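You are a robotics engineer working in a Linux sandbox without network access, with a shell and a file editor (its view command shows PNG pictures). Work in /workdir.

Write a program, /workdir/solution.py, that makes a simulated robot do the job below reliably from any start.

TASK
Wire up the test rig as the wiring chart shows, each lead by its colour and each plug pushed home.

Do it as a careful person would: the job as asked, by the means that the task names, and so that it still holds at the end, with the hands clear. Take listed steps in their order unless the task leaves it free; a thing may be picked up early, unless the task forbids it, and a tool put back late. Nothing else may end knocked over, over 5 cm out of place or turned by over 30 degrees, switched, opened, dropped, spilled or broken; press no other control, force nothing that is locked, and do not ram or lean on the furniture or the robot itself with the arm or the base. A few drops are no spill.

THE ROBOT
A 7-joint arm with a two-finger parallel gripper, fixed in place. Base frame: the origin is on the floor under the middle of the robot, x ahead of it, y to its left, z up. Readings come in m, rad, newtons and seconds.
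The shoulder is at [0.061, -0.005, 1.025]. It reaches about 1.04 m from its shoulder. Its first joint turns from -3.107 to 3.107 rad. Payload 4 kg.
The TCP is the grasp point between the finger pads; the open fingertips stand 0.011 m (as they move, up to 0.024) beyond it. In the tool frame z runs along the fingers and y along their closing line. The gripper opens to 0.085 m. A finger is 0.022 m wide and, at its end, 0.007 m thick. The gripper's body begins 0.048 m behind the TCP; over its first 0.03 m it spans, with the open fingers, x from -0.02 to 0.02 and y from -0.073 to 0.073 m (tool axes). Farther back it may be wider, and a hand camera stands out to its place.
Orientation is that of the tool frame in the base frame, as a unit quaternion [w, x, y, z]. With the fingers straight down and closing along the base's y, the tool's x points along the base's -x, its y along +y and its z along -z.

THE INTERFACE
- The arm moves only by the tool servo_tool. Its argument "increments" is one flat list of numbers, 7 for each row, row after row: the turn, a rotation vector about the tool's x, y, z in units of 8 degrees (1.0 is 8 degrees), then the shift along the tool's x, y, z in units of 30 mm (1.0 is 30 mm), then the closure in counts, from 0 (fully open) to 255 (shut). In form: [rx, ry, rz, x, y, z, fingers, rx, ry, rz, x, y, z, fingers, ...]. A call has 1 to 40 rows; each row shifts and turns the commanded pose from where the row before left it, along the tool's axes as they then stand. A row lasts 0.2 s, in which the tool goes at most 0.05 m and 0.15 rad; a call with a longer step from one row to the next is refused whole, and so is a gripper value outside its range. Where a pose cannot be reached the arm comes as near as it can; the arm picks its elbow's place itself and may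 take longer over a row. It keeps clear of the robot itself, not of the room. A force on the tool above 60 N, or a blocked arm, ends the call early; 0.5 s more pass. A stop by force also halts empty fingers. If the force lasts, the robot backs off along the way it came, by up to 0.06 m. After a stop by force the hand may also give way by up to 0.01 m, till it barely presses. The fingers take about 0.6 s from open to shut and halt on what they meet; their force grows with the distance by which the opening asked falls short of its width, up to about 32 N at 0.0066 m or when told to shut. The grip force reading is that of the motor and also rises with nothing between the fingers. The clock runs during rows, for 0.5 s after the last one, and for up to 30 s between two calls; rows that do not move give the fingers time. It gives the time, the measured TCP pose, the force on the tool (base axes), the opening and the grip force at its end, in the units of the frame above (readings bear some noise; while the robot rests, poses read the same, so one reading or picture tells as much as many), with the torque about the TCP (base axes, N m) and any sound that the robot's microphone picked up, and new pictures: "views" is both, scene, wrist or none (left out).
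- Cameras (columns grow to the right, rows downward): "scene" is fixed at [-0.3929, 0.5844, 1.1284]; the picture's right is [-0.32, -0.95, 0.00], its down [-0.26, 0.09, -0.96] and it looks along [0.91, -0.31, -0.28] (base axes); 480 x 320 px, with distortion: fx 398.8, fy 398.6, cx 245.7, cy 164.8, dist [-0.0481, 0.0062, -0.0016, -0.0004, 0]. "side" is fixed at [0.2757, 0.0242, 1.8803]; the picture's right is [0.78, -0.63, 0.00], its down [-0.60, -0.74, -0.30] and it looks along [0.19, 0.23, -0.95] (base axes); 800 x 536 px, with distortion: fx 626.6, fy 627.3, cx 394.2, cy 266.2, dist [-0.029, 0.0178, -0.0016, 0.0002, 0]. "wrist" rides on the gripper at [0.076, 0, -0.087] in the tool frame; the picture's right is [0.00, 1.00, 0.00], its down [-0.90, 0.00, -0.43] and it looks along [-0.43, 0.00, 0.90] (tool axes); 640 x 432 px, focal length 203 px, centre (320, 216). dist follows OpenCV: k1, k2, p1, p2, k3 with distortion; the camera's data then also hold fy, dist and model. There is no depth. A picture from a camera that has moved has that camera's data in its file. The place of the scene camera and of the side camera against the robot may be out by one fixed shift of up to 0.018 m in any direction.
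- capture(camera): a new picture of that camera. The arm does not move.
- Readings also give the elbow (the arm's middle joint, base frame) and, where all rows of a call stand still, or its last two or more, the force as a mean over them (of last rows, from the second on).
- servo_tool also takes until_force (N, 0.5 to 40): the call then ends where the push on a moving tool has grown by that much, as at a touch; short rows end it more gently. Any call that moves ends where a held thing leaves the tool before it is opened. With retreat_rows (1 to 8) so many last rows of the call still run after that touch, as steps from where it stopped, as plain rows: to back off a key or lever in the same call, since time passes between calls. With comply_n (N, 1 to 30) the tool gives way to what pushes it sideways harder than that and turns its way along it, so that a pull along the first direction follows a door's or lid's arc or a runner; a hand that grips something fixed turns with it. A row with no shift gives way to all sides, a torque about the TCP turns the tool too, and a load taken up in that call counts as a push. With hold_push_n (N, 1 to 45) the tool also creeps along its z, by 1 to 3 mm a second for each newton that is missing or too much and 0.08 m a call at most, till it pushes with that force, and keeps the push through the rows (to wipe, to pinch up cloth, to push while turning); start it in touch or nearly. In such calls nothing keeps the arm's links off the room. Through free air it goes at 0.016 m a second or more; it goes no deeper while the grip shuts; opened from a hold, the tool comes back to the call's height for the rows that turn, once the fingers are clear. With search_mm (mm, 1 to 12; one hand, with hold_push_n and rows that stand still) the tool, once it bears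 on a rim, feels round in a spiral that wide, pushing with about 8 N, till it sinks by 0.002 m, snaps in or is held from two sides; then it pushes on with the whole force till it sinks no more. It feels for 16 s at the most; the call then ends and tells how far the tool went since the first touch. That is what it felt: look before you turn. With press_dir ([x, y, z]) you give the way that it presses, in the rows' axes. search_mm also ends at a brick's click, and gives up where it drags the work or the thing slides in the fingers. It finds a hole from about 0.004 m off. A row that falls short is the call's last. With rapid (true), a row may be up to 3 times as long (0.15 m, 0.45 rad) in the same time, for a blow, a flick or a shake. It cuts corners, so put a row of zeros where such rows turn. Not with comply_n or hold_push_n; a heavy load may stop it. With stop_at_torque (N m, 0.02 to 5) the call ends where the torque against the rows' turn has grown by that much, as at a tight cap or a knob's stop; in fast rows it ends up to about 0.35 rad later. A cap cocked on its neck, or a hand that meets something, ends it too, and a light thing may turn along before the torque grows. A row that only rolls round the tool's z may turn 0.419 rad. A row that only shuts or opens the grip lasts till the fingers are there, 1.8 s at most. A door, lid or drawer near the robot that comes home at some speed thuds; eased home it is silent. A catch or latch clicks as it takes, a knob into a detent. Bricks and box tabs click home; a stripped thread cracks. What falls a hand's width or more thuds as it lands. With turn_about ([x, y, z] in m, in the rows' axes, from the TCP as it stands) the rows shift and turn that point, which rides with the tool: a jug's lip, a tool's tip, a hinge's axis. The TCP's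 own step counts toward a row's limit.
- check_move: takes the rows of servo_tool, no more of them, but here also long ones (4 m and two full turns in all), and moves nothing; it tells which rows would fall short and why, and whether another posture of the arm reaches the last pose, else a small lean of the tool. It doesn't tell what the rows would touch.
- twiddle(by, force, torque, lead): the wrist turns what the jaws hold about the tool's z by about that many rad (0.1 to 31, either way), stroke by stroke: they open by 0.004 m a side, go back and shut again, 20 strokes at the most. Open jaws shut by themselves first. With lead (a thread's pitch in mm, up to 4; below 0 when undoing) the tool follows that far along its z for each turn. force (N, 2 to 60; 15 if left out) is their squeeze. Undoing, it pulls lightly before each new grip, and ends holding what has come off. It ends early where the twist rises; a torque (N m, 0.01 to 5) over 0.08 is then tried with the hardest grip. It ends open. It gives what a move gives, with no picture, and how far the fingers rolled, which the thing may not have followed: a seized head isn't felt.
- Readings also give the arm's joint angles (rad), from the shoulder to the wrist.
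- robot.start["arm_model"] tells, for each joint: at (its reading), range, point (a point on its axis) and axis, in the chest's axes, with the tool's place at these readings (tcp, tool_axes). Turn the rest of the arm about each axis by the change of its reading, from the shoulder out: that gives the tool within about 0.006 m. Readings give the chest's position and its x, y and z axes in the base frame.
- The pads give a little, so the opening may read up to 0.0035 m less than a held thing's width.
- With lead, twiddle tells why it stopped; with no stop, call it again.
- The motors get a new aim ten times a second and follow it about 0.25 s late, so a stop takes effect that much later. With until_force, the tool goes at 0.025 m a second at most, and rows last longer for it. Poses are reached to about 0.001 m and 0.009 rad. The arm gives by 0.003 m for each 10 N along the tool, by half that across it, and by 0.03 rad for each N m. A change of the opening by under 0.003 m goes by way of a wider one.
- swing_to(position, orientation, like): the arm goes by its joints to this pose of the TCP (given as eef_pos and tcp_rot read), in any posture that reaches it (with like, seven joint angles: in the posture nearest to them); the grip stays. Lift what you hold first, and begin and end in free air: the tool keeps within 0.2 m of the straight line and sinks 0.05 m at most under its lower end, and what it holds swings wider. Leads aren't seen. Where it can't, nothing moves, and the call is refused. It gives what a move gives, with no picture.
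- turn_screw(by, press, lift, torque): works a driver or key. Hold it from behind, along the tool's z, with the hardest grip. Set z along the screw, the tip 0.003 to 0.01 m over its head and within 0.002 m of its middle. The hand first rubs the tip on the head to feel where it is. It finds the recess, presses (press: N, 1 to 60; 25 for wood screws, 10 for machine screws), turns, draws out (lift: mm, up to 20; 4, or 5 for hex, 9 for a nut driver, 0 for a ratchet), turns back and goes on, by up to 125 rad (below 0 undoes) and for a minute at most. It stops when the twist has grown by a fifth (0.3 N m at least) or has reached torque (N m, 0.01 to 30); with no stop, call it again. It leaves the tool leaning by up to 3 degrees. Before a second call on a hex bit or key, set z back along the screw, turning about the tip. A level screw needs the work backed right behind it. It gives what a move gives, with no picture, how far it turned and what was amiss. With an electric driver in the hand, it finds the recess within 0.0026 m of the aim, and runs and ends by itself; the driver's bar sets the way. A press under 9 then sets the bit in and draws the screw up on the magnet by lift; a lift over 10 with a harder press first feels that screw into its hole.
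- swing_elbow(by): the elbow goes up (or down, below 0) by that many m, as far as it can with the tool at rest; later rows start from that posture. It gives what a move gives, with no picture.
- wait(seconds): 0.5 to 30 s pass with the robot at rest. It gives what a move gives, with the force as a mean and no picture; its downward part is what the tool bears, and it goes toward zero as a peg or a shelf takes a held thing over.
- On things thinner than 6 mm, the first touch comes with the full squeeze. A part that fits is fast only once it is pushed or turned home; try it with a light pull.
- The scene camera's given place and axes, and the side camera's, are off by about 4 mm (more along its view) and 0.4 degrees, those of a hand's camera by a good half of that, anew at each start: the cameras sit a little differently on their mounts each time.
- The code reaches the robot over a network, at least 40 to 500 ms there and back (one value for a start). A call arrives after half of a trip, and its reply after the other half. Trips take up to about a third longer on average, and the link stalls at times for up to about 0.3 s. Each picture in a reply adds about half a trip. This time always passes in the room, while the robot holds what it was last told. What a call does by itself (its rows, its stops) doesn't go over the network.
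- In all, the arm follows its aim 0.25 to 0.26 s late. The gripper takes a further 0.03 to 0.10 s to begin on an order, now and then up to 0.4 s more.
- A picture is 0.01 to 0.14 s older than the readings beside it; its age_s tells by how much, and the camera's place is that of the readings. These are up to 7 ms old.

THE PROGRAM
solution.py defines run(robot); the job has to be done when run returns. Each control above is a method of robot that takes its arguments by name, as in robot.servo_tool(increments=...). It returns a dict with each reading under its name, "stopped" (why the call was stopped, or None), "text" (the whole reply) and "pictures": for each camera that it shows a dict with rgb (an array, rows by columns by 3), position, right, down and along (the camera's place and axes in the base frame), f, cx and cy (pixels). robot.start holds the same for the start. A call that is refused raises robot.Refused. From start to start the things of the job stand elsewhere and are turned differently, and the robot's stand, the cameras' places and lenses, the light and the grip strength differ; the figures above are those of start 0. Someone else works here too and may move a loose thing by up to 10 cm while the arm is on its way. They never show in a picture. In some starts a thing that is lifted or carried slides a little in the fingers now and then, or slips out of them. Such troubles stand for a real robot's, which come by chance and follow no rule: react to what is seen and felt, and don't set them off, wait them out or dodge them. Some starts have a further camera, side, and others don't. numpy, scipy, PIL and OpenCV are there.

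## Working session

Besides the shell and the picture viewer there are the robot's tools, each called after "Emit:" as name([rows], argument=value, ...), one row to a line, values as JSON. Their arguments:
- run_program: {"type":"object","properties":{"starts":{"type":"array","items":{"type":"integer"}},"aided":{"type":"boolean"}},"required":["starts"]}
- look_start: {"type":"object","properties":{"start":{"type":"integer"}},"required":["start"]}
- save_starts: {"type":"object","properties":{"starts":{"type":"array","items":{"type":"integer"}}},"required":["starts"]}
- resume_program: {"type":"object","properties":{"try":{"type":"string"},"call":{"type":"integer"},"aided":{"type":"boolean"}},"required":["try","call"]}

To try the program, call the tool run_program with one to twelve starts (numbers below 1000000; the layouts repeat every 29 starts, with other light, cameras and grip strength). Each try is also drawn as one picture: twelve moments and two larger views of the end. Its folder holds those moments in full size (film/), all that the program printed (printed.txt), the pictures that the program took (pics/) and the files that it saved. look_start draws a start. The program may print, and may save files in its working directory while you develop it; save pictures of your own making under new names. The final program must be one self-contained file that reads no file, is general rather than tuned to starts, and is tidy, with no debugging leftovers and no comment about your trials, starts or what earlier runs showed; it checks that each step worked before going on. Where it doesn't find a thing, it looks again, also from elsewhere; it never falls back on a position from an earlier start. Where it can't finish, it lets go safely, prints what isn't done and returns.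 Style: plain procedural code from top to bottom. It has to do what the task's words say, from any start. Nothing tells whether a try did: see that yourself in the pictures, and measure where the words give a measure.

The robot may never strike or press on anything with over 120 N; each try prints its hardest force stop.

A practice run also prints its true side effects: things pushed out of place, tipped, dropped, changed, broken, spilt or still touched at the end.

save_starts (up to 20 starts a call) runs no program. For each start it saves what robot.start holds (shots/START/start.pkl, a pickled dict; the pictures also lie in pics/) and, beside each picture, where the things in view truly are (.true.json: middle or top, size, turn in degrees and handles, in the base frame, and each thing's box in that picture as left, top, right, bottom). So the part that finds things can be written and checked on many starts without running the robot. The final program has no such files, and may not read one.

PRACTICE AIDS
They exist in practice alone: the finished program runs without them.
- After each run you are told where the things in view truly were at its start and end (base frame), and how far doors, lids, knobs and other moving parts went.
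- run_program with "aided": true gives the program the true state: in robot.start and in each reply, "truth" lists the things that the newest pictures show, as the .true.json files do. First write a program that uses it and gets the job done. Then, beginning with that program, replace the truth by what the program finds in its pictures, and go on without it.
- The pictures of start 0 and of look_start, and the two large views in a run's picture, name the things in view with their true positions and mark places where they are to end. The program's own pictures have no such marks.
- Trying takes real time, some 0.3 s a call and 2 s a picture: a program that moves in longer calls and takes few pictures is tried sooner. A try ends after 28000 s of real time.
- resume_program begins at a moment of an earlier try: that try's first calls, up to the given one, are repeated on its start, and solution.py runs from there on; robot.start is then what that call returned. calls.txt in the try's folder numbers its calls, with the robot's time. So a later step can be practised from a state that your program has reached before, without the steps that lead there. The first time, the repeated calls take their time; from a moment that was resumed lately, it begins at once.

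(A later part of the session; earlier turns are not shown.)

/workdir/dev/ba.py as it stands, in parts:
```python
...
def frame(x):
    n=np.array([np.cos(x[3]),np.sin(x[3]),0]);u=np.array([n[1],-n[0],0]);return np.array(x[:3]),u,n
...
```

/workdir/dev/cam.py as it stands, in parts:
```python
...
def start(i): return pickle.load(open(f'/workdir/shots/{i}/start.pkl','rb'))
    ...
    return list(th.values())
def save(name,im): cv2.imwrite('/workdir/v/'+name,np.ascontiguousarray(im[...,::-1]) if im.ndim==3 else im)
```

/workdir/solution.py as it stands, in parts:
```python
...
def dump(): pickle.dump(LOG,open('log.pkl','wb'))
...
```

```bash
cd /workdir; df -h . | tail -1
cat > dev/main.py <<'E'
"""Wire up the test rig as its chart shows.

The hand camera finds the rig and its twelve sockets, and from the same pictures the error of
its own mount. Each plug is then found, gripped by its sides, checked in the hand, pushed home
and tried with a light pull. Places are in the rig's frame, in metres: x along the row of
devices, y into the sockets, z up from the bench. A yaw of 0 points at the rig, +90 degrees left.
"""
import itertools

import cv2
import numpy as np
from scipy.optimize import least_squares
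from scipy.spatial.transform import Rotation

DEG = np.pi / 180
RIGHT, AHEAD, UP = np.eye(3)

# The sockets from left to right: name and distance from the middle of the row.
SOCKETS = [("BATTERY OUT", -0.3362), ("STOP IN", -0.2542), ("STOP OUT", -0.2122),
           ("CAMERA USB", -0.1312), ("CONTROLLER POWER", -0.0492), ("CONTROLLER USB", -0.0072),
           ("CONTROLLER NET", 0.0348), ("CONTROLLER BUS", 0.0768), ("LASER NET", 0.1508),
           ("SHOULDER IN", 0.2238), ("SHOULDER OUT", 0.2658), ("ELBOW IN", 0.3418)]
# The wiring chart: each lead's left and right socket.
CHART = {"red": (0, 1), "orange": (2, 4), "black": (3, 5),
         "yellow": (6, 8), "blue": (7, 9), "purple": (10, 11)}
LEAD_AT = {socket: colour for colour, pair in CHART.items() for socket in pair}
SOCKET_HEIGHT = 0.042
BENCH_HEIGHT = 0.74  # a first guess; the sockets give the true one

# Width and height of a plug's body, length, width and height of its metal tip.
BARREL = (0.014, 0.014, 0.010, 0.0055, 0.0055)
USB = (0.018, 0.012, 0.009, 0.012, 0.0045)
NET = (0.016, 0.014, 0.013, 0.0117, 0.008)
PLUG = {"red": BARREL, "orange": BARREL, "black": USB, "yellow": NET, "blue": NET, "purple": NET}
HALF_BODY = 0.015
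CORD_LENGTH = 0.27
# Hue range in degrees and full saturation of the leads and devices, against the bench's grey.
PAINT = {"red": (-25, 15, 0.62), "orange": (16, 43, 0.64), "yellow": (44, 80, 0.64),
         "green": (110, 180, 0.45), "blue": (195, 245, 0.55), "purple": (255, 310, 0.42)}
# The devices: left and right end, height of the case, colour.
DEVICES = [(-0.371, -0.301, 0.086, "blue"), (-0.275, -0.191, 0.080, "yellow"),
           (-0.165, -0.097, 0.104, None), (-0.070, 0.098, 0.095, None), (0.124, 0.178, 0.080, None),
           (0.203, 0.287, 0.085, "green"), (0.313, 0.371, 0.085, "green")]
BOARD = ((-0.395, -0.012, 0.0), (0.395, 0.095, 0.014))

# The patch of bench on which leads are looked for, and the grain of maps of it.
MAP_LOW, MAP_HIGH, MAP_STEP = np.array([-0.70, -0.42]), np.array([0.70, 0.12]), 0.001
CARRY_HEIGHT = 0.068
SHUT = 255

state = {}


class Trouble(Exception):
    """A step did not work; the caller lets go and tries anew."""


# ---------------------------------------------------------------- geometry

def wrap(angle):
    return (angle + np.pi) % (2 * np.pi) - np.pi


def turn_z(angle):
    c, s = np.cos(angle), np.sin(angle)
    return np.array([[c, -s, 0], [s, c, 0], [0, 0, 1]])


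def yaw_of(direction):
    return np.arctan2(-direction[0], direction[1])


def plug_axes(yaw, pitch=0.0, roll=0.0):
    """Columns: along the plug toward its tip, to its left, to its top."""
    return Rotation.from_euler("ZYX", [yaw + np.pi / 2, -pitch, roll]).as_matrix()


def lean(tilt):
    """Tool axes in a plug's axes: the camera on the tip's side, the hand leaning back by tilt."""
    c, s = np.cos(tilt), np.sin(tilt)
    return np.array([[c, 0, s], [0, -1, 0], [s, 0, -c]])


def corners(low, high):
    return np.array(list(itertools.product(*zip(low, high))))


def socket_place(socket):
    return np.array([state["socket_x"][socket], 0.0, SOCKET_HEIGHT])


def finger_reach(opening):
    """The angle of the finger links, and how far the fingertips stand beyond the TCP."""
    angles = np.linspace(0.82, 0, 30)
    halves = 0.0425 + 0.037 * (np.cos(angles) - 1) - 0.044 * np.sin(angles)
    angle = np.interp(opening / 2, halves, angles)
    return angle, 0.0103 + 0.037 * np.sin(angle) + 0.044 * (np.cos(angle) - 1)


def hand_parts(opening):
    """The hand as blocks of eight corners in the tool frame; the first two are the fingertips."""
    angle, tip = finger_reach(opening)
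    half = opening / 2
    knee_y = 0.0306 + 0.0315 * np.cos(angle) + 0.0038 * np.sin(angle)
    knee_z = -0.0835 + 0.0315 * np.sin(angle) - 0.0038 * np.cos(angle)
    # Half width, then the span in y and the z of the near and of the far end.
    links = [(0.011, (half, half + 0.0075, tip), (half, half + 0.013, tip - 0.038)),
             (0.0135, (half, half + 0.030, tip - 0.040), (half, half + 0.032, tip - 0.056)),
             (0.0135, (half + 0.018, half + 0.033, tip - 0.048), (knee_y - 0.014, knee_y + 0.007, knee_z)),
             (0.0195, (half, half + 0.015, tip - 0.039), (0.005, 0.024, -0.080))]
    parts = [np.array([(x, side * y, end[2]) for x in (-width, width) for end in ends for y in end[:2]])
             for width, *ends in links for side in (-1, 1)]
    return parts + [corners((-0.020, -0.040, -0.095), (0.020, 0.040, -0.064)),
                    corners((-0.036, -0.036, -0.300), (0.036, 0.036, -0.090)),
                    corners((-0.057, -0.020, -0.115), (-0.030, 0.020, -0.075)),
                    corners((0.062, -0.022, -0.115), (0.100, 0.022, -0.078)),
                    corners((0.030, -0.047, -0.165), (0.090, 0.047, -0.135))]


def hand_points(opening):
    """Points all over the hand, in the tool frame."""
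    shares = np.array([[1, 0], [0.67, 0.33], [0.33, 0.67], [0, 1]])
    weights = np.einsum("ai,bj,ck->abcijk", shares, shares, shares).reshape(-1, 8)
    return np.vstack([weights @ part for part in hand_parts(opening)])


def rig_blocks():
    """The board, the devices with what stands on them and the seated plugs, as low and high corners."""
    blocks = [BOARD, ((-0.372, 0.025, 0.0), (0.372, 0.09, 0.118))]
    blocks += [((left, 0.0, 0.0), (right, 0.08, height)) for left, right, height, _ in DEVICES]
    for socket in state["seated"]:
        x = state["socket_x"][socket]
        blocks.append(((x - 0.009, -0.045, SOCKET_HEIGHT - 0.008), (x + 0.009, 0.0, SOCKET_HEIGHT + 0.008)))
    return np.array(blocks)


def rig_clearance(points):
    blocks = rig_blocks()
    points = points[(points[:, 1] > -0.075) & (points[:, 2] < 0.15)][:, None]
    return np.maximum(blocks[:, 0] - points, points - blocks[:, 1]).max(-1).min(initial=0.03)


def within_reach(place, axes, yaw):
    """Whether the arm, elbow up, takes this pose with room to spare in its joints."""
    wrist = place - 0.3095 * axes[:, 2] - state["shoulder"]
    span = np.linalg.norm(wrist)
    if not 0.265 < span < 0.715 or np.hypot(*wrist[:2]) < 0.12:
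        return False
    along = (span ** 2 + 0.42 ** 2 - 0.314 ** 2) / (2 * span)
    raised = UP - wrist * wrist[2] / span ** 2
    elbow = wrist * along / span + raised / np.linalg.norm(raised) * np.sqrt(0.42 ** 2 - along ** 2)
    bend = np.arccos(np.clip((wrist - elbow) @ axes[:, 2] / 0.314, -1, 1))
    return bend < 1.9 and abs(yaw - yaw_of(wrist)) < 160 * DEG


# ---------------------------------------------------------------- cameras

def set_rig(pose):
    """Take a new pose of the rig in the base frame: x, y, height of the bench, yaw."""
    state["rig"] = np.array(pose, float)
    state["shoulder"] = turn_z(-pose[3]) @ (state["base_shoulder"] - pose[:3])


def view_of(picture, rig=None, mount=None):
    """A picture with its camera's place and axes (right, down, along) in the rig's frame."""
    rig = state["rig"] if rig is None else rig
    axes = np.stack([picture["right"], picture["down"], picture["along"]], 1)
    place = np.asarray(picture["position"], float)
    if "tool" in picture:
        mount = state["mount"] if mount is None else mount
        place = place + axes @ mount[:3]
        axes = axes @ Rotation.from_rotvec(mount[3:]).as_matrix()
    to_rig = turn_z(-rig[3])
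    return {**picture, "place": to_rig @ (place - rig[:3]), "axes": to_rig @ axes}


def project(view, points):
    """Pixels of points; those behind the camera land outside the picture."""
    local = (np.asarray(points) - view["place"]) @ view["axes"]
    depth = np.maximum(local[..., 2], 1e-3)
    x, y = local[..., 0] / depth, local[..., 1] / depth
    if view.get("dist") is not None:
        square = np.minimum(x * x + y * y, 1.5)
        gain = 1 + view["dist"][0] * square + view["dist"][1] * square ** 2
        x, y = x * gain, y * gain
    return np.stack([view["cx"] + view["f"] * x, view["cy"] + view.get("fy", view["f"]) * y], -1)


def sample(image, pixels, how=cv2.INTER_LINEAR):
    """The image's values at a two-dimensional array of pixels; zero outside it."""
    pixels = np.clip(pixels, -9, 9999).astype(np.float32)
    return cv2.remap(image, pixels[..., 0], pixels[..., 1], how)


def plane(origin, across, down, size, step):
    columns, rows = np.meshgrid(np.arange(size[0]) * step, np.arange(size[1]) * step)
    return origin + columns[..., None] * across + rows[..., None] * down


def silhouette(view, solids, grow=0):
    """The mask of the pixels that these convex solids cover."""
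    mask = np.zeros(view["rgb"].shape[:2], np.uint8)
    for solid in solids:
        pixels = np.clip(project(view, solid), -20000, 20000).astype(np.float32)
        cv2.fillConvexPoly(mask, np.round(cv2.convexHull(pixels) * 4).astype(np.int32), 1, shift=2)
    if grow:
        mask = cv2.dilate(mask, cv2.getStructuringElement(cv2.MORPH_ELLIPSE, (2 * grow + 1,) * 2))
    return mask > 0


def hand_mask(view, grow=4):
    place, axes = tool_pose(view["tool"])
    return silhouette(view, [place + part @ axes.T for part in hand_parts(view["tool"]["opening"])[:9]], grow)


def rig_mask(view):
    """The pixels that show the rig or what stands behind it."""
    solids = [corners(*block) for block in rig_blocks()[:2 + len(DEVICES)]]
    return silhouette(view, solids + [corners((-0.7, 0.13, 0.0), (0.7, 0.3, 0.01))], 1)


def paint_share(colours, name):
    """For each pixel, the share from 0 to 1 that has this paint; grey is (1, 1, 1)."""
    low, high, full = PAINT[name]
    red, green, blue = np.moveaxis(colours, -1, 0)
    hue = np.arctan2(np.sqrt(3) * (green - blue), 2 * red - green - blue) / DEG
    off = np.abs((hue - (low + high) / 2 + 180) % 360 - 180) - (high - low) / 2
    top = colours.max(-1)
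    saturation = (top - colours.min(-1)) / (top + 0.05)
    return (np.clip(0.5 - off / 3, 0, 1) * np.clip((saturation / full - 0.15) / 0.7, 0, 1)).astype(np.float32)


def read_bench(picture):
    """A view with the share of each lead's colour in its pixels, and the mask of what it hides."""
    view = view_of(picture)
    rgb = view["rgb"].astype(np.float32)
    view["hand"] = hand_mask(view)
    view["hidden"] = view["hand"] | rig_mask(view)
    bench = silhouette(view, [corners((-0.5, -0.27, 0.0), (0.5, -0.03, 0.0))]) & ~view["hidden"]
    if bench.sum() > 3000:
        state["grey"] = np.median(rgb[bench], 0)
    colours = rgb / state["grey"]
    view["share"] = {name: paint_share(colours, name) for name in CHART if name in PAINT}
    painted = np.max(list(view["share"].values()), 0)
    value = colours.mean(-1)
    filled = np.where(view["hidden"] | (painted > 0.3) | (value < 0.55), 1.0, value)
    small = np.clip(filled[::3, ::3] * 100, 0, 255).astype(np.uint8)
    light = cv2.resize(cv2.medianBlur(small, 27), value.shape[::-1]).astype(np.float32) / 100
    view["value"] = value / light
    view["share"]["black"] = np.clip((0.84 - view["value"]) / 0.16, 0, 1) * np.clip(1 - 2 * painted, 0, 1)
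    return view


# ---------------------------------------------------------------- moving the arm

def tool_pose(reply=None):
    reply = reply or state["reply"]
    w, x, y, z = reply["tcp_rot"]
    to_rig = turn_z(-state["rig"][3])
    return (to_rig @ (np.array(reply["eef_pos"]) - state["rig"][:3]),
            to_rig @ Rotation.from_quat([x, y, z, w]).as_matrix())


def tool_force():
    return turn_z(-state["rig"][3]) @ np.array(state["reply"].get("mean force", state["reply"]["wrist_force"]))


def grip_for(opening):
    return float(np.clip(round(SHUT * (1 - opening / 0.085)), 0, SHUT))


def steps_along(poses, stride, twist):
    """Rows without the grip, from the tool's pose through poses of place, axes and unwrapped yaw."""
    place, axes = tool_pose()
    yaw = state["yaw"] + wrap(yaw_of(np.cross(UP, axes[:, 1])) - state["yaw"])
    rows = []
    for goal, goal_axes, goal_yaw in poses:
        swing = goal_yaw - yaw
        rest = Rotation.from_matrix(axes.T @ turn_z(-swing) @ goal_axes).as_rotvec()
        count = int(np.ceil(max(np.linalg.norm(goal - place) / stride,
                                (abs(swing) + np.linalg.norm(rest)) / twist, 1e-6)))
        before = axes
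        for share in np.arange(1, count + 1) / count:
            after = turn_z(swing * share) @ axes @ Rotation.from_rotvec(rest * share).as_matrix()
            turn = Rotation.from_matrix(before.T @ after).as_rotvec()
            rows.append([*turn / (8 * DEG), *before.T @ (goal - place) / count / 0.03])
            before = after
        place, axes, yaw = goal, goal_axes, goal_yaw
    return rows


def flat_rows(rows):
    return [float(number) for row in rows for number in (*row, state["grip"])]


def servo(rows, **options):
    state["reply"] = state["robot"].servo_tool(increments=flat_rows(rows), **options)
    return state["reply"]


def still(count):
    return [[0.0] * 6] * count


def move(*poses, stride=0.04, twist=0.14, rest=0, **options):
    """Go through the poses; raises Trouble where the arm is stopped unasked."""
    rows = steps_along(poses, stride, twist) + still(rest)
    while rows:
        batch, rows = rows[:40], rows[40:]
        reply = servo(batch, **({} if rows else options))
        if reply["stopped"]:
            break
    heading = yaw_of(np.cross(UP, tool_pose()[1][:, 1]))
    state["yaw"] = poses[-1][2] + wrap(heading - poses[-1][2])
    if reply["stopped"] and "until_force" not in options:
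        raise Trouble(reply["stopped"])
    return reply


def settle(pose, within=0.0007):
    """Correct the arm's place until it stands at the pose."""
    for _ in range(3):
        place, axes = tool_pose()
        if np.linalg.norm(place - pose[0]) < within and np.abs(axes - pose[1]).max() < 0.008:
            return
        move(pose, rest=1)
    if np.linalg.norm(tool_pose()[0] - pose[0]) > 0.004:
        raise Trouble("the arm does not reach its place")


def shifted(pose, shift):
    return pose[0] + shift, pose[1], pose[2]


def present_pose():
    return (*tool_pose(), state["yaw"])


def set_grip(grip, rest=2, **options):
    state["grip"] = grip
    return servo(still(rest), **options)


def newest_picture():
    reply = state["reply"]
    tool = {name: reply[name] for name in ("eef_pos", "tcp_rot", "opening")}
    return {**reply["pictures"]["wrist"], "tool": tool}


def look_from(*poses, rest=2):
    move(*poses, rest=rest, views="wrist")
    return newest_picture()


def camera_pose(place, yaw, tilt):
    """The pose of the tool that puts the hand camera at this place."""
    axes = plug_axes(yaw) @ lean(tilt)
    return np.array(place) - axes @ (0.076, 0, -0.087), axes, yaw


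def swing_home():
    """Bring the arm over the bench, elbow up and all its joints in mid range."""
    place, axes, yaw = camera_pose((0.0, -0.12, 0.42), 0.0, 15 * DEG)
    to_base = turn_z(state["rig"][3])
    position = to_base @ place + state["rig"][:3]
    x, y, z, w = Rotation.from_matrix(to_base @ axes).as_quat()
    bearing = float(np.arctan2(position[1], position[0] - state["base_shoulder"][0]))
    state["reply"] = state["robot"].swing_to(position=position.tolist(), orientation=[w, x, y, z],
                                             like=[bearing, 0.1, 0.0, 1.8, 0.0, 1.0, 0.0])
    state["yaw"] = yaw
    return place, axes, yaw


# ---------------------------------------------------------------- finding the rig

def device_shares(view):
    colours = view["rgb"].astype(np.float32)
    bright = colours[colours.min(-1) > 70]
    colours = colours / (np.median(bright, 0) if len(bright) else 128)
    return {name: (paint_share(colours, name) > 0.7).astype(np.float32) for name in ("blue", "yellow", "green")}


def guess_rig(pictures):
    """The rough pose of the rig: where the blue, the yellow and the two green cases stand in a row."""
    step, low = 0.005, np.array([-0.3, -1.0, BENCH_HEIGHT + 0.065])
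    grid = plane(low, RIGHT, AHEAD, (300, 400), step)
    views = [view_of(picture, np.zeros(4)) for picture in pictures]
    shares = [device_shares(view) for view in views]
    seen = {name: cv2.GaussianBlur(sum(sample(share[name], project(view, grid))
                                       for view, share in zip(views, shares)), (0, 0), 4) for name in shares[0]}
    best = (0.0, None)
    for yaw in np.arange(-190, 10, 1.5) * DEG:
        score = 0
        for left, right, _, name in DEVICES:
            if name:
                x, y, _ = turn_z(yaw) @ ((left + right) / 2, 0.025, 0) / step
                score = score + np.sqrt(cv2.warpAffine(seen[name], np.array([[1, 0, -x], [0, 1, -y]]), (300, 400)))
        if score.max() > best[0]:
            x, y, _ = grid.reshape(-1, 3)[score.argmax()]
            best = (score.max(), np.array([x, y, BENCH_HEIGHT, yaw]))
    return best


def match_cases(picture):
    """Slide and turn the rig till its coloured cases cover their colours; gives the overlap."""
    view = view_of(picture)
    shares, shown = device_shares(view), ~hand_mask(view)

    def overlap(rig):
        moved = view_of(picture, rig)
        total = 0.0
        for name, share in shares.items():
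            cases = [corners((left, 0, 0.012), (right, 0.03 if name == "green" else 0.07, height))
                     for left, right, height, paint in DEVICES if paint == name]
            mask = silhouette(moved, cases) & shown
            total += (share[mask].sum() - 0.25 * mask.sum()) / 0.75 / max(sizes.setdefault(name, mask.sum()), 200)
        return total / 3

    sizes, rig = {}, state["rig"]
    best = overlap(rig)
    for step in (0.03, 0.015, 0.008, 0.004, 0.002):
        for _ in range(6):
            tries = [rig + np.array([x, y, 0, 2.5 * yaw]) * step
                     for x, y, yaw in itertools.product((-1, 0, 1), repeat=3)]
            scores = [overlap(pose) for pose in tries]
            if max(scores) <= best:
                break
            best, rig = max(scores), tries[int(np.argmax(scores))]
    set_rig(rig)
    return best


def find_socket(view, socket, reach):
    """The pixel of a socket's dark hole in its pale rim, within reach of where it is expected."""
    step, plug = 0.00025, PLUG[LEAD_AT[socket]]
    half = (np.array(plug[3:]) + 0.001) / 2
    x, z = np.meshgrid(*(np.arange(-count, count + 1) * step for count in ((half + 0.0035) / step).astype(int)))
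    outside = np.hypot(x, z) - half[0] if plug is BARREL else np.maximum(abs(x) - half[0], abs(z) - half[1])
    hole = 1 / (1 + np.exp(outside / 0.0003))
    rim = 1 / (1 + np.exp((outside - 0.001) / 0.0003)) - hole
    hole = (hole - hole.mean()) / np.linalg.norm(hole - hole.mean())
    rim = rim - rim.mean() - hole * (hole * rim).sum()
    rim /= np.linalg.norm(rim)

    margin = int(reach / step)
    size = np.array(hole.shape[::-1]) + 2 * margin
    origin = socket_place(socket) + (UP * (size[1] - 1) - RIGHT * (size[0] - 1)) * step / 2
    face = sample(view["rgb"], project(view, plane(origin, RIGHT, -UP, size, step)), cv2.INTER_CUBIC)
    face = face.astype(np.float32).mean(-1)
    face -= face.mean()

    def match(image, pattern):
        return cv2.matchTemplate(image, pattern.astype(np.float32), cv2.TM_CCORR)

    ones = np.ones_like(hole)
    spread = match(face * face, ones) - match(face, ones) ** 2 / ones.size + 4 * ones.size
    score = (np.minimum(match(face, hole), 0) ** 2 + np.maximum(match(face, rim), 0) ** 2) / spread
    row, column = np.unravel_index(score.argmax(), score.shape)
    if score.max() < 0.55 or min(row, column) == 0 or max(row, column) == 2 * margin:
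        return None
    down, right = [(before - after) / 2 / (before + after - 2 * peak) for before, peak, after
                   in (score[row - 1:row + 2, column], score[row, column - 1:column + 2])]
    return project(view, socket_place(socket) + (RIGHT * (column + right - margin) - UP * (row + down - margin)) * step)


def fit_rig(pictures, reach):
    """Fit the rig's pose, the sockets' places and the camera's mount; gives the sockets that agree."""
    sightings = []
    for index, picture in enumerate(pictures):
        view = view_of(picture)
        shown = (~hand_mask(view, 12)).astype(np.float32)
        shown[:15], shown[-15:], shown[:, :15], shown[:, -15:] = 0, 0, 0, 0
        for socket in range(len(SOCKETS)):
            pixels = project(view, socket_place(socket) + np.array([0 * UP, RIGHT, UP]) * 0.001)
            if sample(shown, pixels[None]).min() > 0.5 and np.linalg.svd(pixels[1:] - pixels[0])[1][1] > 0.4:
                pixel = find_socket(view, socket, reach)
                if pixel is not None:
                    sightings.append((index, socket, pixel))
    if len(sightings) < 15:
        return []
    nominal = np.array([x for _, x in SOCKETS])

    def misses(guess):
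        views = [view_of(picture, guess[:4], guess[4:10]) for picture in pictures]
        found = [project(views[index], (nominal[socket] + guess[10 + socket], 0, SOCKET_HEIGHT)) - pixel
                 for index, socket, pixel in sightings]
        return np.concatenate([*found, guess[4:7] * 100, guess[7:10] * 60, guess[10:] * 400])

    fit = least_squares(misses, np.r_[state["rig"], state["mount"], np.zeros(len(SOCKETS))],
                        loss="cauchy", f_scale=0.3 + reach * 100, x_scale=0.001)
    set_rig(fit.x[:4])
    state["mount"], state["socket_x"] = fit.x[4:10], nominal + fit.x[10:]
    errors = np.linalg.norm(fit.fun[:2 * len(sightings)].reshape(-1, 2), axis=1)
    return [socket for (_, socket, _), error in zip(sightings, errors) if error < 1.2]


def survey_rig():
    """Find the rig, first roughly from afar, then by its sockets from many sides."""
    robot = state["robot"]
    pictures = list(robot.start["pictures"].values())
    for bearing in (0.0, 0.7, -0.7, None):
        score, rig = guess_rig(pictures)
        if score > 2:
            set_rig(rig)
            home = swing_home()
            pictures.append(look_from(home))
            if match_cases(pictures[-1]) > 0.45:
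                break
        if bearing is None:
            raise Trouble("the rig was not found")
        set_rig((0.55 * np.cos(bearing), 0.55 * np.sin(bearing), BENCH_HEIGHT, bearing - np.pi / 2))
        pictures = [look_from(swing_home()), robot.capture(camera="scene")["pictures"]["scene"]]

    faces = []
    for back in (0.115, 0.135, 0.10):
        for x, yaw, tilt in ((-0.13, 75, 15), (-0.22, 45, 25), (-0.30, 0, 40), (-0.27, -55, 25), (-0.12, -85, 15),
                             (0.04, -85, 15), (0.20, -55, 30), (0.29, 0, 45), (0.27, 45, 25), (0.14, 80, 10)):
            for lean_by in (tilt, tilt - 12, tilt + 12, tilt - 24):
                pose = (np.array([x, -back, 0.085]), plug_axes(yaw * DEG) @ lean(lean_by * DEG), yaw * DEG)
                if within_reach(*pose):
                    faces.append(look_from(pose, rest=3))
                    break
        fit_rig(faces, 0.010)
        fit_rig(faces, 0.004)
        agreed = fit_rig(faces, 0.002)
        if len(agreed) >= 22 and len(set(agreed)) >= 11:
            return
    raise Trouble("the sockets were not found")


# ---------------------------------------------------------------- finding plugs

def bench_map(views, layer, height):
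    """A layer of the views as a map of the bench, taken from the view that looks down most steeply."""
    size = np.round((MAP_HIGH - MAP_LOW) / MAP_STEP).astype(int)
    grid = plane(np.r_[MAP_LOW, height], RIGHT, AHEAD, size, MAP_STEP).astype(np.float32)
    layers, nearest = {}, np.full(grid.shape[:2], np.inf)
    for view in views:
        pixels = project(view, grid)
        distance = np.linalg.norm(grid - view["place"].astype(np.float32), axis=-1)
        better = (sample((~view["hidden"]).astype(np.float32), pixels) > 0.99) & (distance < nearest)
        nearest[better] = distance[better]
        for name, image in layer(view).items():
            layers[name] = np.where(better, sample(image.astype(np.float32), pixels), layers.get(name, np.float32(0)))
    return layers, np.isfinite(nearest)


def on_map(image, points):
    """The values of a map of the bench at an array of points."""
    pixels = (points[..., :2] - MAP_LOW) / MAP_STEP
    return sample(image, pixels.reshape(-1, pixels.shape[-2], 2)).reshape(points.shape[:-1])


def spot_plugs(share):
    """Likely plugs in a map of one colour, best first: a block with a cord at one end only."""
    blurred = cv2.GaussianBlur(share, (0, 0), 4.5)
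    peaks = np.argwhere((blurred > 0.6) & (blurred >= cv2.dilate(blurred, np.ones((21, 21)))) & (
        cv2.blur(share, (45, 45)) < 0.6))
    zones = [(1.0, [(x, y) for x in range(-12, 13, 4) for y in (-5, 0, 5)]),
             (0.5, [(x, 0) for x in range(-33, -17, 3)]),
             (-0.7, [(x, y) for x in range(-12, 13, 6) for y in (-16, 16)]),
             (-0.5, [(x, y) for x in (22, 26, 30, 34) for y in (-4, 0, 4)]),
             (-0.5, [(x, y) for x in (-23, -28) for y in (-9, 9)])]
    pattern = np.array([(x, y, 0) for _, zone in zones for x, y in zone]) / 1000
    weights = np.array([weight / len(zone) for weight, zone in zones for _ in zone])
    yaws = np.arange(-180, 180, 5) * DEG
    turned = np.array([pattern @ plug_axes(yaw).T for yaw in yaws])
    shifts = np.array(list(itertools.product(range(-8, 9, 2), range(-8, 9, 2), [0]))) / 1000
    soft, found = cv2.GaussianBlur(share, (0, 0), 1.2), []
    for row, column in peaks[np.argsort(-blurred[tuple(peaks.T)])][:40]:
        places = np.r_[MAP_LOW + np.array([column, row]) * MAP_STEP, 0.007] + shifts
        scores = on_map(soft, places[:, None, None] + turned) @ weights
        place, yaw = np.unravel_index(scores.argmax(), scores.shape)
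        found.append({"place": places[place], "axes": plug_axes(yaws[yaw]), "score": scores.max()})
    kept = []
    for plug in sorted(found, key=lambda plug: -plug["score"]):
        if plug["score"] > 0.7 and all(np.linalg.norm(plug["place"] - other["place"]) > 0.016 for other in kept):
            kept.append(plug)
    return kept


def outline_distance(view, solid, pixels):
    """How far pixels lie outside the outline of a convex solid; below zero inside it."""
    points = project(view, solid)
    hull = points[cv2.convexHull(points.astype(np.float32), returnPoints=False).ravel()]
    edges = np.roll(hull, -1, 0) - hull
    x, y = pixels[:, :1] - hull[:, 0], pixels[:, 1:] - hull[:, 1]
    along = np.clip((x * edges[:, 0] + y * edges[:, 1]) / ((edges ** 2).sum(1) + 1e-9), 0, 1)
    distance = np.hypot(x - along * edges[:, 0], y - along * edges[:, 1]).min(1)
    return np.where((edges[:, 0] * y - edges[:, 1] * x >= 0).all(1), -distance, distance)


def plug_solids(colour, plug, inset=0.0):
    """A plug's body (less an inset all round), boot and tip."""
    width, height, tip, tip_width, tip_height = PLUG[colour]
    half = np.array([HALF_BODY, width / 2, height / 2]) - inset
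    boot = np.array([(x, radius * np.cos(angle), radius * np.sin(angle)) for angle in np.arange(8) * np.pi / 4
                     for x, radius in ((-HALF_BODY, 0.0038), (-HALF_BODY - 0.010, 0.0026))])
    metal = corners((HALF_BODY, -tip_width / 2, -tip_height / 2), (HALF_BODY + tip, tip_width / 2, tip_height / 2))
    return [plug["place"] + solid @ plug["axes"].T for solid in (corners(-half, half), boot, metal)]


def fit_plug(views, colour, plug, slack, ignore="hidden"):
    """Fit a plug's outline to its colour in the views.

    slack is how far it may be off along and about its own axes (mm and degrees). The result's
    misfit is the share of its outline's area that disagrees with the pictures.
    """
    def moved(guess):
        return {"place": plug["place"] + plug["axes"] @ guess[:3] / 1000,
                "axes": plug["axes"] @ Rotation.from_rotvec(guess[3:6] * DEG).as_matrix()}

    def drawn(view, pixels, guess, blur):
        body, boot, metal = plug_solids(colour, moved(guess), 0.0017)
        scale = view["f"] / max((plug["place"] - view["place"]) @ view["axes"][:, 2], 0.02)
        outside = np.minimum(outline_distance(view, body, pixels) - 0.0017 * scale,
                             outline_distance(view, boot, pixels))
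        if (view["place"] - plug["place"]) @ plug["axes"][:, 0] > HALF_BODY:
            outside = np.maximum(outside, -outline_distance(view, metal, pixels))
        return 0.5 - 0.5 * np.tanh((outside - guess[6]) / blur)

    def misses(guess, patches, blur):
        return np.concatenate([2 * (drawn(view, pixels, guess, blur) - seen) for view, pixels, seen in patches]
                              + [guess / np.r_[slack, 0.15]])

    guess = np.zeros(7)
    for grow, blur in ((7, 1.6), (4, 0.9)):
        patches = []
        for view in views:
            others = np.max([share for name, share in view["share"].items() if name not in (colour, "black")], 0)
            mask = silhouette(view, plug_solids(colour, moved(guess))[:1], grow) & ~view[ignore] & (others < 0.4)
            patches.append((view, np.argwhere(mask)[:, ::-1].astype(float), view["share"][colour][mask]))
        guess = least_squares(misses, guess, args=(patches, blur), loss="soft_l1", diff_step=None,
                              max_nfev=12, x_scale=np.r_[np.minimum(slack, 3), 0.2]).x
    models = np.concatenate([drawn(view, pixels, guess, 0.9) for view, pixels, _ in patches])
    seen = np.concatenate([seen for _, _, seen in patches])
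    misfit = (np.abs(models - seen) > 0.6).sum() / models.sum() if models.sum() > 60 else 1.0
    return {**moved(guess), "misfit": misfit, "shift": guess[:6]}
E
```

```text
/dev/vda        252G  1.6G   80G   2% /
```

```bash
cd /workdir; cat > dev/rec.py <<'E'


# ---- development recorder
import pickle as _pickle, time as _time, traceback as _tb
_run = run
class _Rec:
    def __init__(self, robot):
        self._r = robot; self.start = robot.start; self.Refused = robot.Refused; self.log = [("start", {}, self._pack(robot.start), {})]
    def _pack(self, r):
        r = dict(r)
        r["pictures"] = {c: {**p, "rgb": cv2.imencode(".png", p["rgb"])[1]} for c, p in (r.get("pictures") or {}).items()}
        return r
    def __getattr__(self, name):
        def call(**kw):
            snap = {k: _pickle.loads(_pickle.dumps(state.get(k))) for k in ("rig", "mount", "socket_x", "seated", "yaw", "grey", "grip")}
            import sys
            f = sys._getframe(1); names = []
            while f and f.f_code.co_name != "run": names.append(f.f_code.co_name); f = f.f_back
            snap["where"] = names[::-1]
            try: r = getattr(self._r, name)(**kw)
            except self.Refused as e:
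                self.log.append((name, kw, {"refused": str(e)}, snap)); raise
            self.log.append((name, kw, self._pack(r), snap))
            return r
        return call
def run(robot):
    rec = _Rec(robot); t = _time.time(); c = _time.process_time()
    state["log"] = rec.log
    try: _run(rec)
    finally:
        _pickle.dump(rec.log, open("rec.pkl", "wb"))
        print("real %.0f s, cpu %.0f s" % (_time.time() - t, _time.process_time() - c))
E
cat > dev/t1.py <<'E'


def run(robot):
    model = robot.start["arm_model"]
    state.update(robot=robot, reply=robot.start, grip=0, yaw=0.0, mount=np.zeros(6), seated=set(),
                 socket_x=np.array([x for _, x in SOCKETS]), grey=np.full(3, 128.0),
                 base_shoulder=np.array(robot.start["chest position"]) + (model["point"][0][0], 0, 0))
    survey_rig()
    print(state["rig"].round(4), (state["mount"]*1000).round(2), ((state["socket_x"]-[x for _, x in SOCKETS])*1000).round(2))
    views = [read_bench(look_from(camera_pose((x, -0.11, 0.31), 0.0, 0.0))) for x in (0.22, -0.22)]
    maps, seen = bench_map(views, lambda view: view["share"], 0.008)
    for colour in CHART:
        for plug in spot_plugs(maps[colour])[:1]:
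            yaw = yaw_of(plug["axes"][:, 0]); d = plug["axes"][:, 0]; side = plug["axes"][:, 1] * -np.sign(plug["axes"][1, 1])
            poses = [camera_pose(plug["place"] + UP * 0.2 - d * 0.02 + side * 0.07, yaw, 20 * DEG), camera_pose(plug["place"] + UP * 0.2, yaw, 20 * DEG)]
            if all(within_reach(*p) for p in poses):
                near = [read_bench(look_from(p)) for p in poses]
                fit = fit_plug(near, colour, plug, (10, 10, 5, 8, 10, 15))
                base = turn_z(state["rig"][3]) @ (fit["place"] + fit["axes"][:, 0] * (PLUG[colour][2] - 0.01) / 2) + state["rig"][:3]
                print(colour, round(plug["score"], 2), plug["place"].round(3), base.round(4), fit["shift"].round(1), round(fit["misfit"], 3))
E
cat dev/main.py dev/t1.py dev/rec.py > solution.py
```

```text
(no output)
```

Emit:
run_program(starts=[0,1,9,26], aided=true)

```text
start 0: the program crashed; ended at 39 s after 17 calls; force stops 0; side effects: none; picture: runs/006_start0/film.png
truly, at the start (base frame, m): red lead middle [0.488, 0.351, 0.743]; red plug middle [0.365, 0.452, 0.747], turned 51.0 degrees; red plug middle [0.606, 0.245, 0.747], turned -132.0 degrees; orange lead middle [0.364, 0.512, 0.744]; orange plug middle [0.299, 0.656, 0.747], turned 20.0 degrees; orange plug middle [0.43, 0.368, 0.747], turned -160.0 degrees; black lead middle [0.304, 0.314, 0.743]; black plug middle [0.186, 0.421, 0.746], turned 48.0 degrees; black plug middle [0.421, 0.208, 0.746], turned -132.0 degrees; yellow lead middle [0.7, 0.006, 0.743]; yellow plug middle [0.588, 0.121, 0.747], turned 44.0 degrees; yellow plug middle [0.811, -0.109, 0.747], turned -136.0 degrees; blue lead middle [0.59, -0.011, 0.743]; blue plug middle [0.454, 0.075, 0.747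], turned 58.0 degrees; blue plug middle [0.726, -0.097, 0.747], turned -122.0 degrees; purple lead middle [0.652, 0.107, 0.743]
truly, at the end (base frame, m): red lead middle [0.488, 0.351, 0.743]; red plug middle [0.365, 0.452, 0.747], turned 51.0 degrees; red plug middle [0.606, 0.245, 0.747], turned -132.0 degrees; orange lead middle [0.364, 0.512, 0.744]; orange plug middle [0.299, 0.656, 0.747], turned 20.0 degrees; orange plug middle [0.43, 0.368, 0.747], turned -160.0 degrees; black lead middle [0.304, 0.314, 0.743]; black plug middle [0.186, 0.421, 0.746], turned 48.0 degrees; black plug middle [0.421, 0.208, 0.746], turned -132.0 degrees; yellow lead middle [0.7, 0.006, 0.743]; yellow plug middle [0.588, 0.121, 0.747], turned 44.0 degrees; yellow plug middle [0.811, -0.109, 0.747], turned -136.0 degrees; blue lead middle [0.59, -0.011, 0.743]; blue plug middle [0.454, 0.075, 0.747], turned 58.0 degrees; blue plug middle [0.726, -0.097, 0.747], turned -122.0 degrees; purple lead middle [0.652, 0.107, 0.743]
real 34 s, cpu 3 s
Traceback (most recent call last):
  File "solution.py", line 687, in run
    try: _run(rec)
         ~~~~^^^^^
  File "solution.py", line 646, in run
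    survey_rig()
    ~~~~~~~~~~^^
  File "solution.py", line 510, in survey_rig
    raise Trouble("the rig was not found")
<run_path>.Trouble: the rig was not found

start 1: the program crashed; ended at 36 s after 17 calls; force stops 0; side effects: none; picture: runs/006_start1/film.png
truly, at the start (base frame, m): red lead middle [0.478, 0.197, 0.743]; red plug middle [0.477, 0.356, 0.747], turned 0.0 degrees; red plug middle [0.478, 0.038, 0.747], turned -180.0 degrees; orange lead middle [0.514, 0.011, 0.743]; orange plug middle [0.507, 0.169, 0.747], turned 2.0 degrees; orange plug middle [0.521, -0.148, 0.747], turned -178.0 degrees; black lead middle [0.271, 0.109, 0.743]; black plug middle [0.267, 0.267, 0.746], turned 2.0 degrees; black plug middle [0.275, -0.049, 0.746], turned -178.0 degrees; yellow lead middle [0.493, -0.217, 0.743]; yellow plug middle [0.467, -0.058, 0.747], turned 9.0 degrees; yellow plug middle [0.519, -0.375, 0.747], turned -171.0 degrees; blue lead middle [0.308, -0.349, 0.743]; blue plug middle [0.34, -0.192, 0.747], turned -11.0 degrees; blue plug middle [0.276, -0.506, 0.747], turned 169.0 degrees; purple lead middle [0.467, -0.338, 0.743]
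truly, at the end (base frame, m): red lead middle [0.478, 0.197, 0.743]; red plug middle [0.477, 0.356, 0.747], turned 0.0 degrees; red plug middle [0.478, 0.038, 0.747], turned -180.0 degrees; orange lead middle [0.514, 0.011, 0.743]; orange plug middle [0.507, 0.169, 0.747], turned 2.0 degrees; orange plug middle [0.521, -0.148, 0.747], turned -178.0 degrees; black lead middle [0.271, 0.109, 0.743]; black plug middle [0.267, 0.267, 0.746], turned 2.0 degrees; black plug middle [0.275, -0.049, 0.746], turned -178.0 degrees; yellow lead middle [0.493, -0.217, 0.743]; yellow plug middle [0.467, -0.058, 0.747], turned 9.0 degrees; yellow plug middle [0.519, -0.375, 0.747], turned -171.0 degrees; blue lead middle [0.308, -0.349, 0.743]; blue plug middle [0.34, -0.192, 0.747], turned -11.0 degrees; blue plug middle [0.276, -0.506, 0.747], turned 169.0 degrees; purple lead middle [0.467, -0.338, 0.743]
real 35 s, cpu 3 s
Traceback (most recent call last):
  File "solution.py", line 687, in run
    try: _run(rec)
         ~~~~^^^^^
  File "solution.py", line 646, in run
    survey_rig()
    ~~~~~~~~~~^^
  File "solution.py", line 510, in survey_rig
    raise Trouble("the rig was not found")
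<run_path>.Trouble: the rig was not found

start 9: the program crashed; ended at 38 s after 17 calls; force stops 0; side effects: none; picture: runs/006_start9/film.png
truly, at the start (base frame, m): red lead middle [0.191, 0.486, 0.743]; red plug middle [0.051, 0.561, 0.747], turned 65.0 degrees; red plug middle [0.324, 0.399, 0.747], turned -125.0 degrees; orange lead middle [0.274, 0.478, 0.743]; orange plug middle [0.148, 0.575, 0.747], turned 52.0 degrees; orange plug middle [0.399, 0.38, 0.747], turned -128.0 degrees; black lead middle [0.131, 0.35, 0.743]; black plug middle [0.023, 0.465, 0.746], turned 43.0 degrees; black plug middle [0.24, 0.234, 0.746], turned -137.0 degrees; yellow lead middle [0.53, 0.145, 0.744]; yellow plug middle [0.472, 0.293, 0.747], turned 26.0 degrees; yellow plug middle [0.581, -0.007, 0.747], turned -160.0 degrees; blue lead middle [0.542, 0.05, 0.745]; blue plug middle [0.479, 0.198, 0.747], turned 19.0 degrees; blue plug middle [0.622, -0.088, 0.747], turned -147.0 degrees; purple lead middle [0.51, 0.143, 0.743]
truly, at the end (base frame, m): red lead middle [0.191, 0.486, 0.743]; red plug middle [0.051, 0.561, 0.747], turned 65.0 degrees; red plug middle [0.324, 0.399, 0.747], turned -125.0 degrees; orange lead middle [0.274, 0.478, 0.743]; orange plug middle [0.148, 0.575, 0.747], turned 52.0 degrees; orange plug middle [0.399, 0.38, 0.747], turned -128.0 degrees; black lead middle [0.131, 0.35, 0.743]; black plug middle [0.023, 0.465, 0.746], turned 43.0 degrees; black plug middle [0.24, 0.234, 0.746], turned -137.0 degrees; yellow lead middle [0.53, 0.145, 0.744]; yellow plug middle [0.472, 0.293, 0.747], turned 26.0 degrees; yellow plug middle [0.581, -0.007, 0.747], turned -160.0 degrees; blue lead middle [0.542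, 0.05, 0.745]; blue plug middle [0.479, 0.198, 0.747], turned 19.0 degrees; blue plug middle [0.622, -0.088, 0.747], turned -147.0 degrees; purple lead middle [0.51, 0.143, 0.743]
real 35 s, cpu 3 s
Traceback (most recent call last):
  File "solution.py", line 687, in run
    try: _run(rec)
         ~~~~^^^^^
  File "solution.py", line 646, in run
    survey_rig()
    ~~~~~~~~~~^^
  File "solution.py", line 510, in survey_rig
    raise Trouble("the rig was not found")
<run_path>.Trouble: the rig was not found

start 26: the program crashed; ended at 45 s after 17 calls; force stops 0; side effects: none; picture: runs/006_start26/film.png
truly, at the start (base frame, m): red lead middle [0.332, -0.01, 0.743]; red plug middle [0.384, 0.14, 0.747], turned -19.0 degrees; red plug middle [0.28, -0.16, 0.747], turned 161.0 degrees; orange lead middle [0.469, 0.026, 0.743]; orange plug middle [0.451, 0.184, 0.747], turned 7.0 degrees; orange plug middle [0.487, -0.131, 0.747], turned -173.0 degrees; black lead middle [0.3, 0.04, 0.743]; black plug middle [0.275, 0.197, 0.746], turned 9.0 degrees; black plug middle [0.326, -0.116, 0.747], turned -170.0 degrees; yellow lead middle [0.372, -0.464, 0.743]; yellow plug middle [0.354, -0.304, 0.747], turned 6.0 degrees; yellow plug middle [0.39, -0.623, 0.747], turned -174.0 degrees; blue lead middle [0.432, -0.325, 0.744]; blue plug middle [0.381, -0.174, 0.747], turned 19.0 degrees; blue plug middle [0.5, -0.466, 0.747], turned -147.0 degrees; purple lead middle [0.445, -0.458, 0.743]
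truly, at the end (base frame, m): red lead middle [0.332, -0.01, 0.743]; red plug middle [0.384, 0.14, 0.747], turned -19.0 degrees; red plug middle [0.28, -0.16, 0.747], turned 161.0 degrees; orange lead middle [0.469, 0.026, 0.743]; orange plug middle [0.451, 0.184, 0.747], turned 7.0 degrees; orange plug middle [0.487, -0.131, 0.747], turned -173.0 degrees; black lead middle [0.3, 0.04, 0.743]; black plug middle [0.275, 0.197, 0.746], turned 9.0 degrees; black plug middle [0.326, -0.116, 0.747], turned -170.0 degrees; yellow lead middle [0.372, -0.464, 0.743]; yellow plug middle [0.354, -0.304, 0.747], turned 6.0 degrees; yellow plug middle [0.39, -0.623, 0.747], turned -174.0 degrees; blue lead middle [0.432, -0.325, 0.744]; blue plug middle [0.381, -0.174, 0.747], turned 19.0 degrees; blue plug middle [0.5, -0.466, 0.747], turned -147.0 degrees; purple lead middle [0.445, -0.458, 0.743]
real 35 s, cpu 3 s
Traceback (most recent call last):
  File "solution.py", line 687, in run
    try: _run(rec)
         ~~~~^^^^^
  File "solution.py", line 646, in run
    survey_rig()
    ~~~~~~~~~~^^
  File "solution.py", line 510, in survey_rig
    raise Trouble("the rig was not found")
<run_path>.Trouble: the rig was not found
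```

```bash
cd /workdir/dev; cat > rl.py <<'E'
import pickle,cv2,numpy as np,sys
import main as M
from main import *
np.set_printoptions(precision=3,suppress=True,linewidth=170)
def load(run):
    L=pickle.load(open(f'/workdir/runs/{run}/rec.pkl','rb'))
    return L
def pic(L,i,cam='wrist'):
    r=L[i][2];p=dict(r['pictures'][cam]);p['rgb']=cv2.imdecode(p['rgb'],cv2.IMREAD_COLOR)
    if cam=='wrist' and i>0: p['tool']={k:r[k] for k in("eef_pos","tcp_rot","opening")}
    return p
def restore(L,i):
    s=L[0][2]
    state.update(reply=s,grip=0,yaw=0.,mount=np.zeros(6),seated=set(),socket_x=np.array([x for _,x in SOCKETS]),grey=np.full(3,128.),base_shoulder=np.array(s["chest position"])+(s['arm_model']["point"][0][0],0,0))
    for k,v in L[i][3].items():
        if v is not None and k!='where': state[k]=v
    if 'rig' in state:set_rig(state['rig'])
    if 'eef_pos' in L[i][2]: state['reply']=L[i][2]
def pics(L): return [i for i,l in enumerate(L) if 'wrist' in l[2].get('pictures',{})]
def save(name,im): cv2.imwrite('/workdir/v/'+name,np.ascontiguousarray(im[...,::-1]) if im.ndim==3 else im)
def edge(im,mask,col):
    m=mask.astype('u1');im[(m>0)&(cv2.erode(m,np.ones((3,3)))==0)]=col
E
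python3 - <<'E'
from rl import *
out=[]
for run in ('006_start0','006_start1'):
    L=load(run);restore(L,0)
    print(guess_rig([pic(L,0,c) for c in L[0][2]['pictures']]))
    i=pics(L)[1];restore(L,i);p=pic(L,i);print(state['rig'],match_cases(p),state['rig'])
    v=view_of(p);im=p['rgb'].copy();edge(im,hand_mask(v),(0,255,0));edge(im,rig_mask(v),(255,0,255))
    sh=device_shares(v);out.append(np.vstack([im,(np.stack([sh['yellow'],sh['green'],sh['blue']],-1)*255).astype('u1')[:250]]))
save('a.png',np.hstack(out))
E
```

```text
(np.float32(4.7932415), array([ 0.605,  0.33 ,  0.74 , -0.803]))
[ 0.605  0.33   0.74  -0.803] 0.2875361194022306 [ 0.603  0.322  0.74  -0.765]
(np.float32(4.879599), array([ 0.565, -0.085,  0.74 , -1.588]))
[ 0.565 -0.085  0.74  -1.588] 0.2272016775766673 [ 0.559 -0.102  0.74  -1.541]
```

View /workdir/v/a.png

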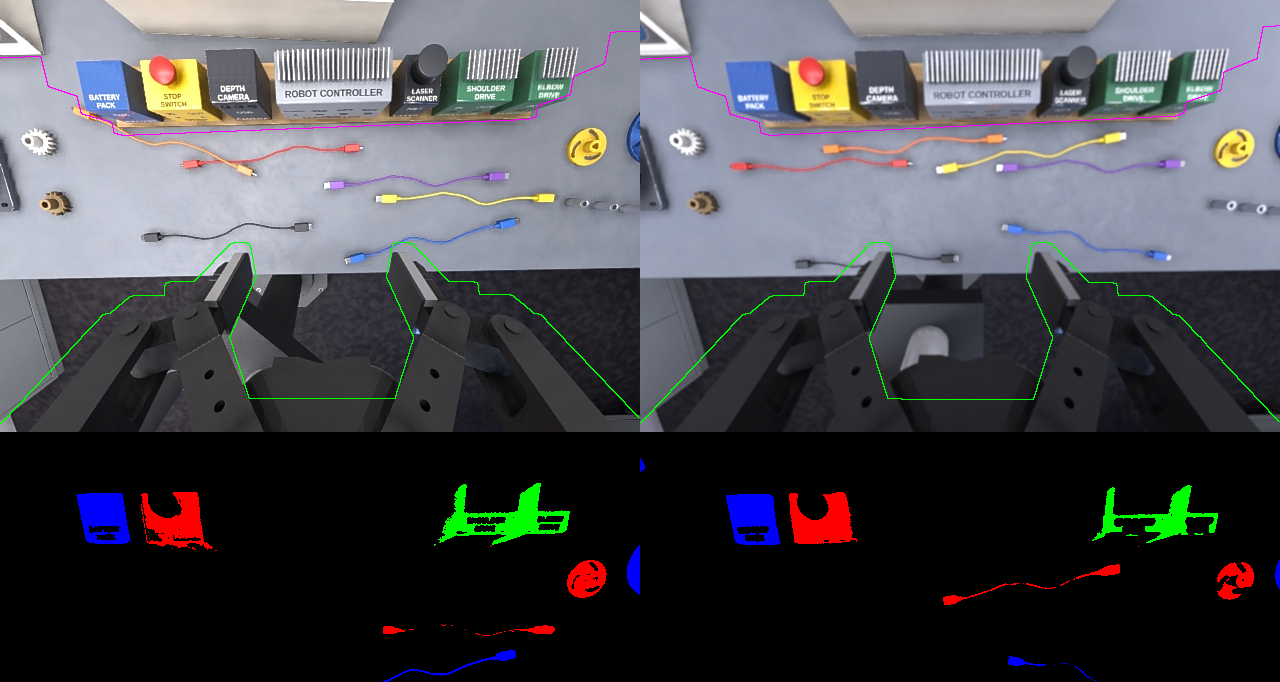

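```bash
cd /workdir/dev; sed -i 's/corners((-0.020, -0.040, -0.095), (0.020, 0.040, -0.064))/corners((-0.020, -0.036, -0.095), (0.020, 0.036, -0.050))/' main.py; python3 - <<'E'
from rl import *
L=load('006_start1');i=pics(L)[1];restore(L,i);p=pic(L,i)
set_rig([.555,-.085,.74,-np.pi/2])
v=view_of(p);im=p['rgb'].copy();sh=device_shares(v)
for name in sh:
    cases=[corners((l,0,.012),(r,.07,h)) for l,r,h,pt in DEVICES if pt==name]
    m=silhouette(v,cases);edge(im,m,(255,0,255));print(name,m.sum(),sh[name][m].sum())
save('a.png',cv2.resize(im[30:150],None,fx=2,fy=2))
E
```

```text
blue 4801 1955.0
yellow 4524 2193.0
green 8578 1988.0
```

View /workdir/v/a.png

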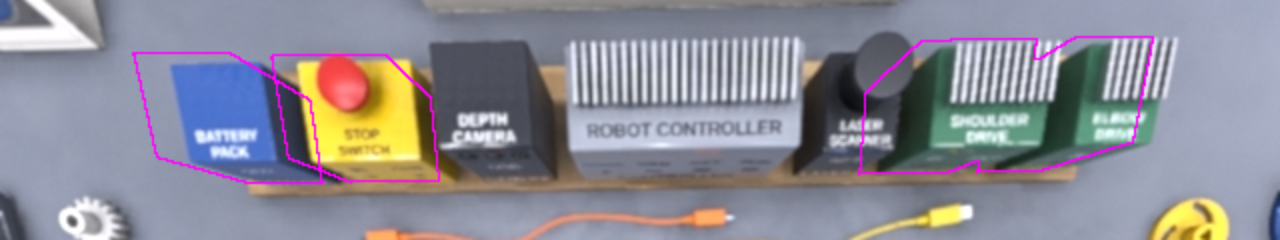

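```bash
cd /workdir/dev; python3 - <<'E'
s=open('main.py').read()
a=s.index('def match_cases');b=s.index('    best = overlap(rig)')
s=s[:a]+'''def match_cases(picture):
    """Slide and turn the rig till its coloured cases match their colours; gives how well they do."""
    shares = device_shares(view_of(picture))

    def overlap(rig):
        view, total = view_of(picture, rig), 0.0
        for name, share in shares.items():
            cases = [device[:3] for device in DEVICES if device[3] == name]
            depth = 0.025 if name == "green" else 0.062
            tops = silhouette(view, [corners((left, 0, top), (right, depth, top)) for left, right, top in cases])
            solids = [corners((left, 0, 0.012), (right, 0.066, top)) for left, right, top in cases]
            around = silhouette(view, solids, 8) & ~silhouette(view, solids)
            total += (share[tops].sum() - share[around].sum()) / max(tops.sum(), 200)
        return total / len(shares)

    rig = state["rig"]
'''+s[b:]
open('main.py','w').write(s)
E
python3 - <<'E'
from rl import *
import time
for run in (0,1,9,26):
    L=load(f'006_start{run}');i=pics(L)[1];restore(L,i);p=pic(L,i);t=time.time();print(state['rig'],match_cases(p),state['rig'],time.time()-t)
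E
cd ..; sed -i 's/match_cases(pictures\[-1\]) > 0.45/match_cases(pictures[-1]) > 0.35/' dev/main.py; cat dev/main.py dev/t1.py dev/rec.py > solution.py
```

```text
[ 0.605  0.33   0.74  -0.803] 0.682908600893796 [ 0.605  0.319  0.74  -0.78 ] 0.8632967472076416
[ 0.565 -0.085  0.74  -1.588] 0.6396680124119699 [ 0.556 -0.104  0.74  -1.563] 0.9394598007202148
[ 0.5    0.365  0.74  -0.803] 0.6898984021321208 [ 0.502  0.356  0.74  -0.783] 0.8457739353179932
[ 0.55  -0.19   0.74  -1.562] 0.6709090381657261 [ 0.554 -0.201  0.74  -1.567] 0.7445027828216553
```

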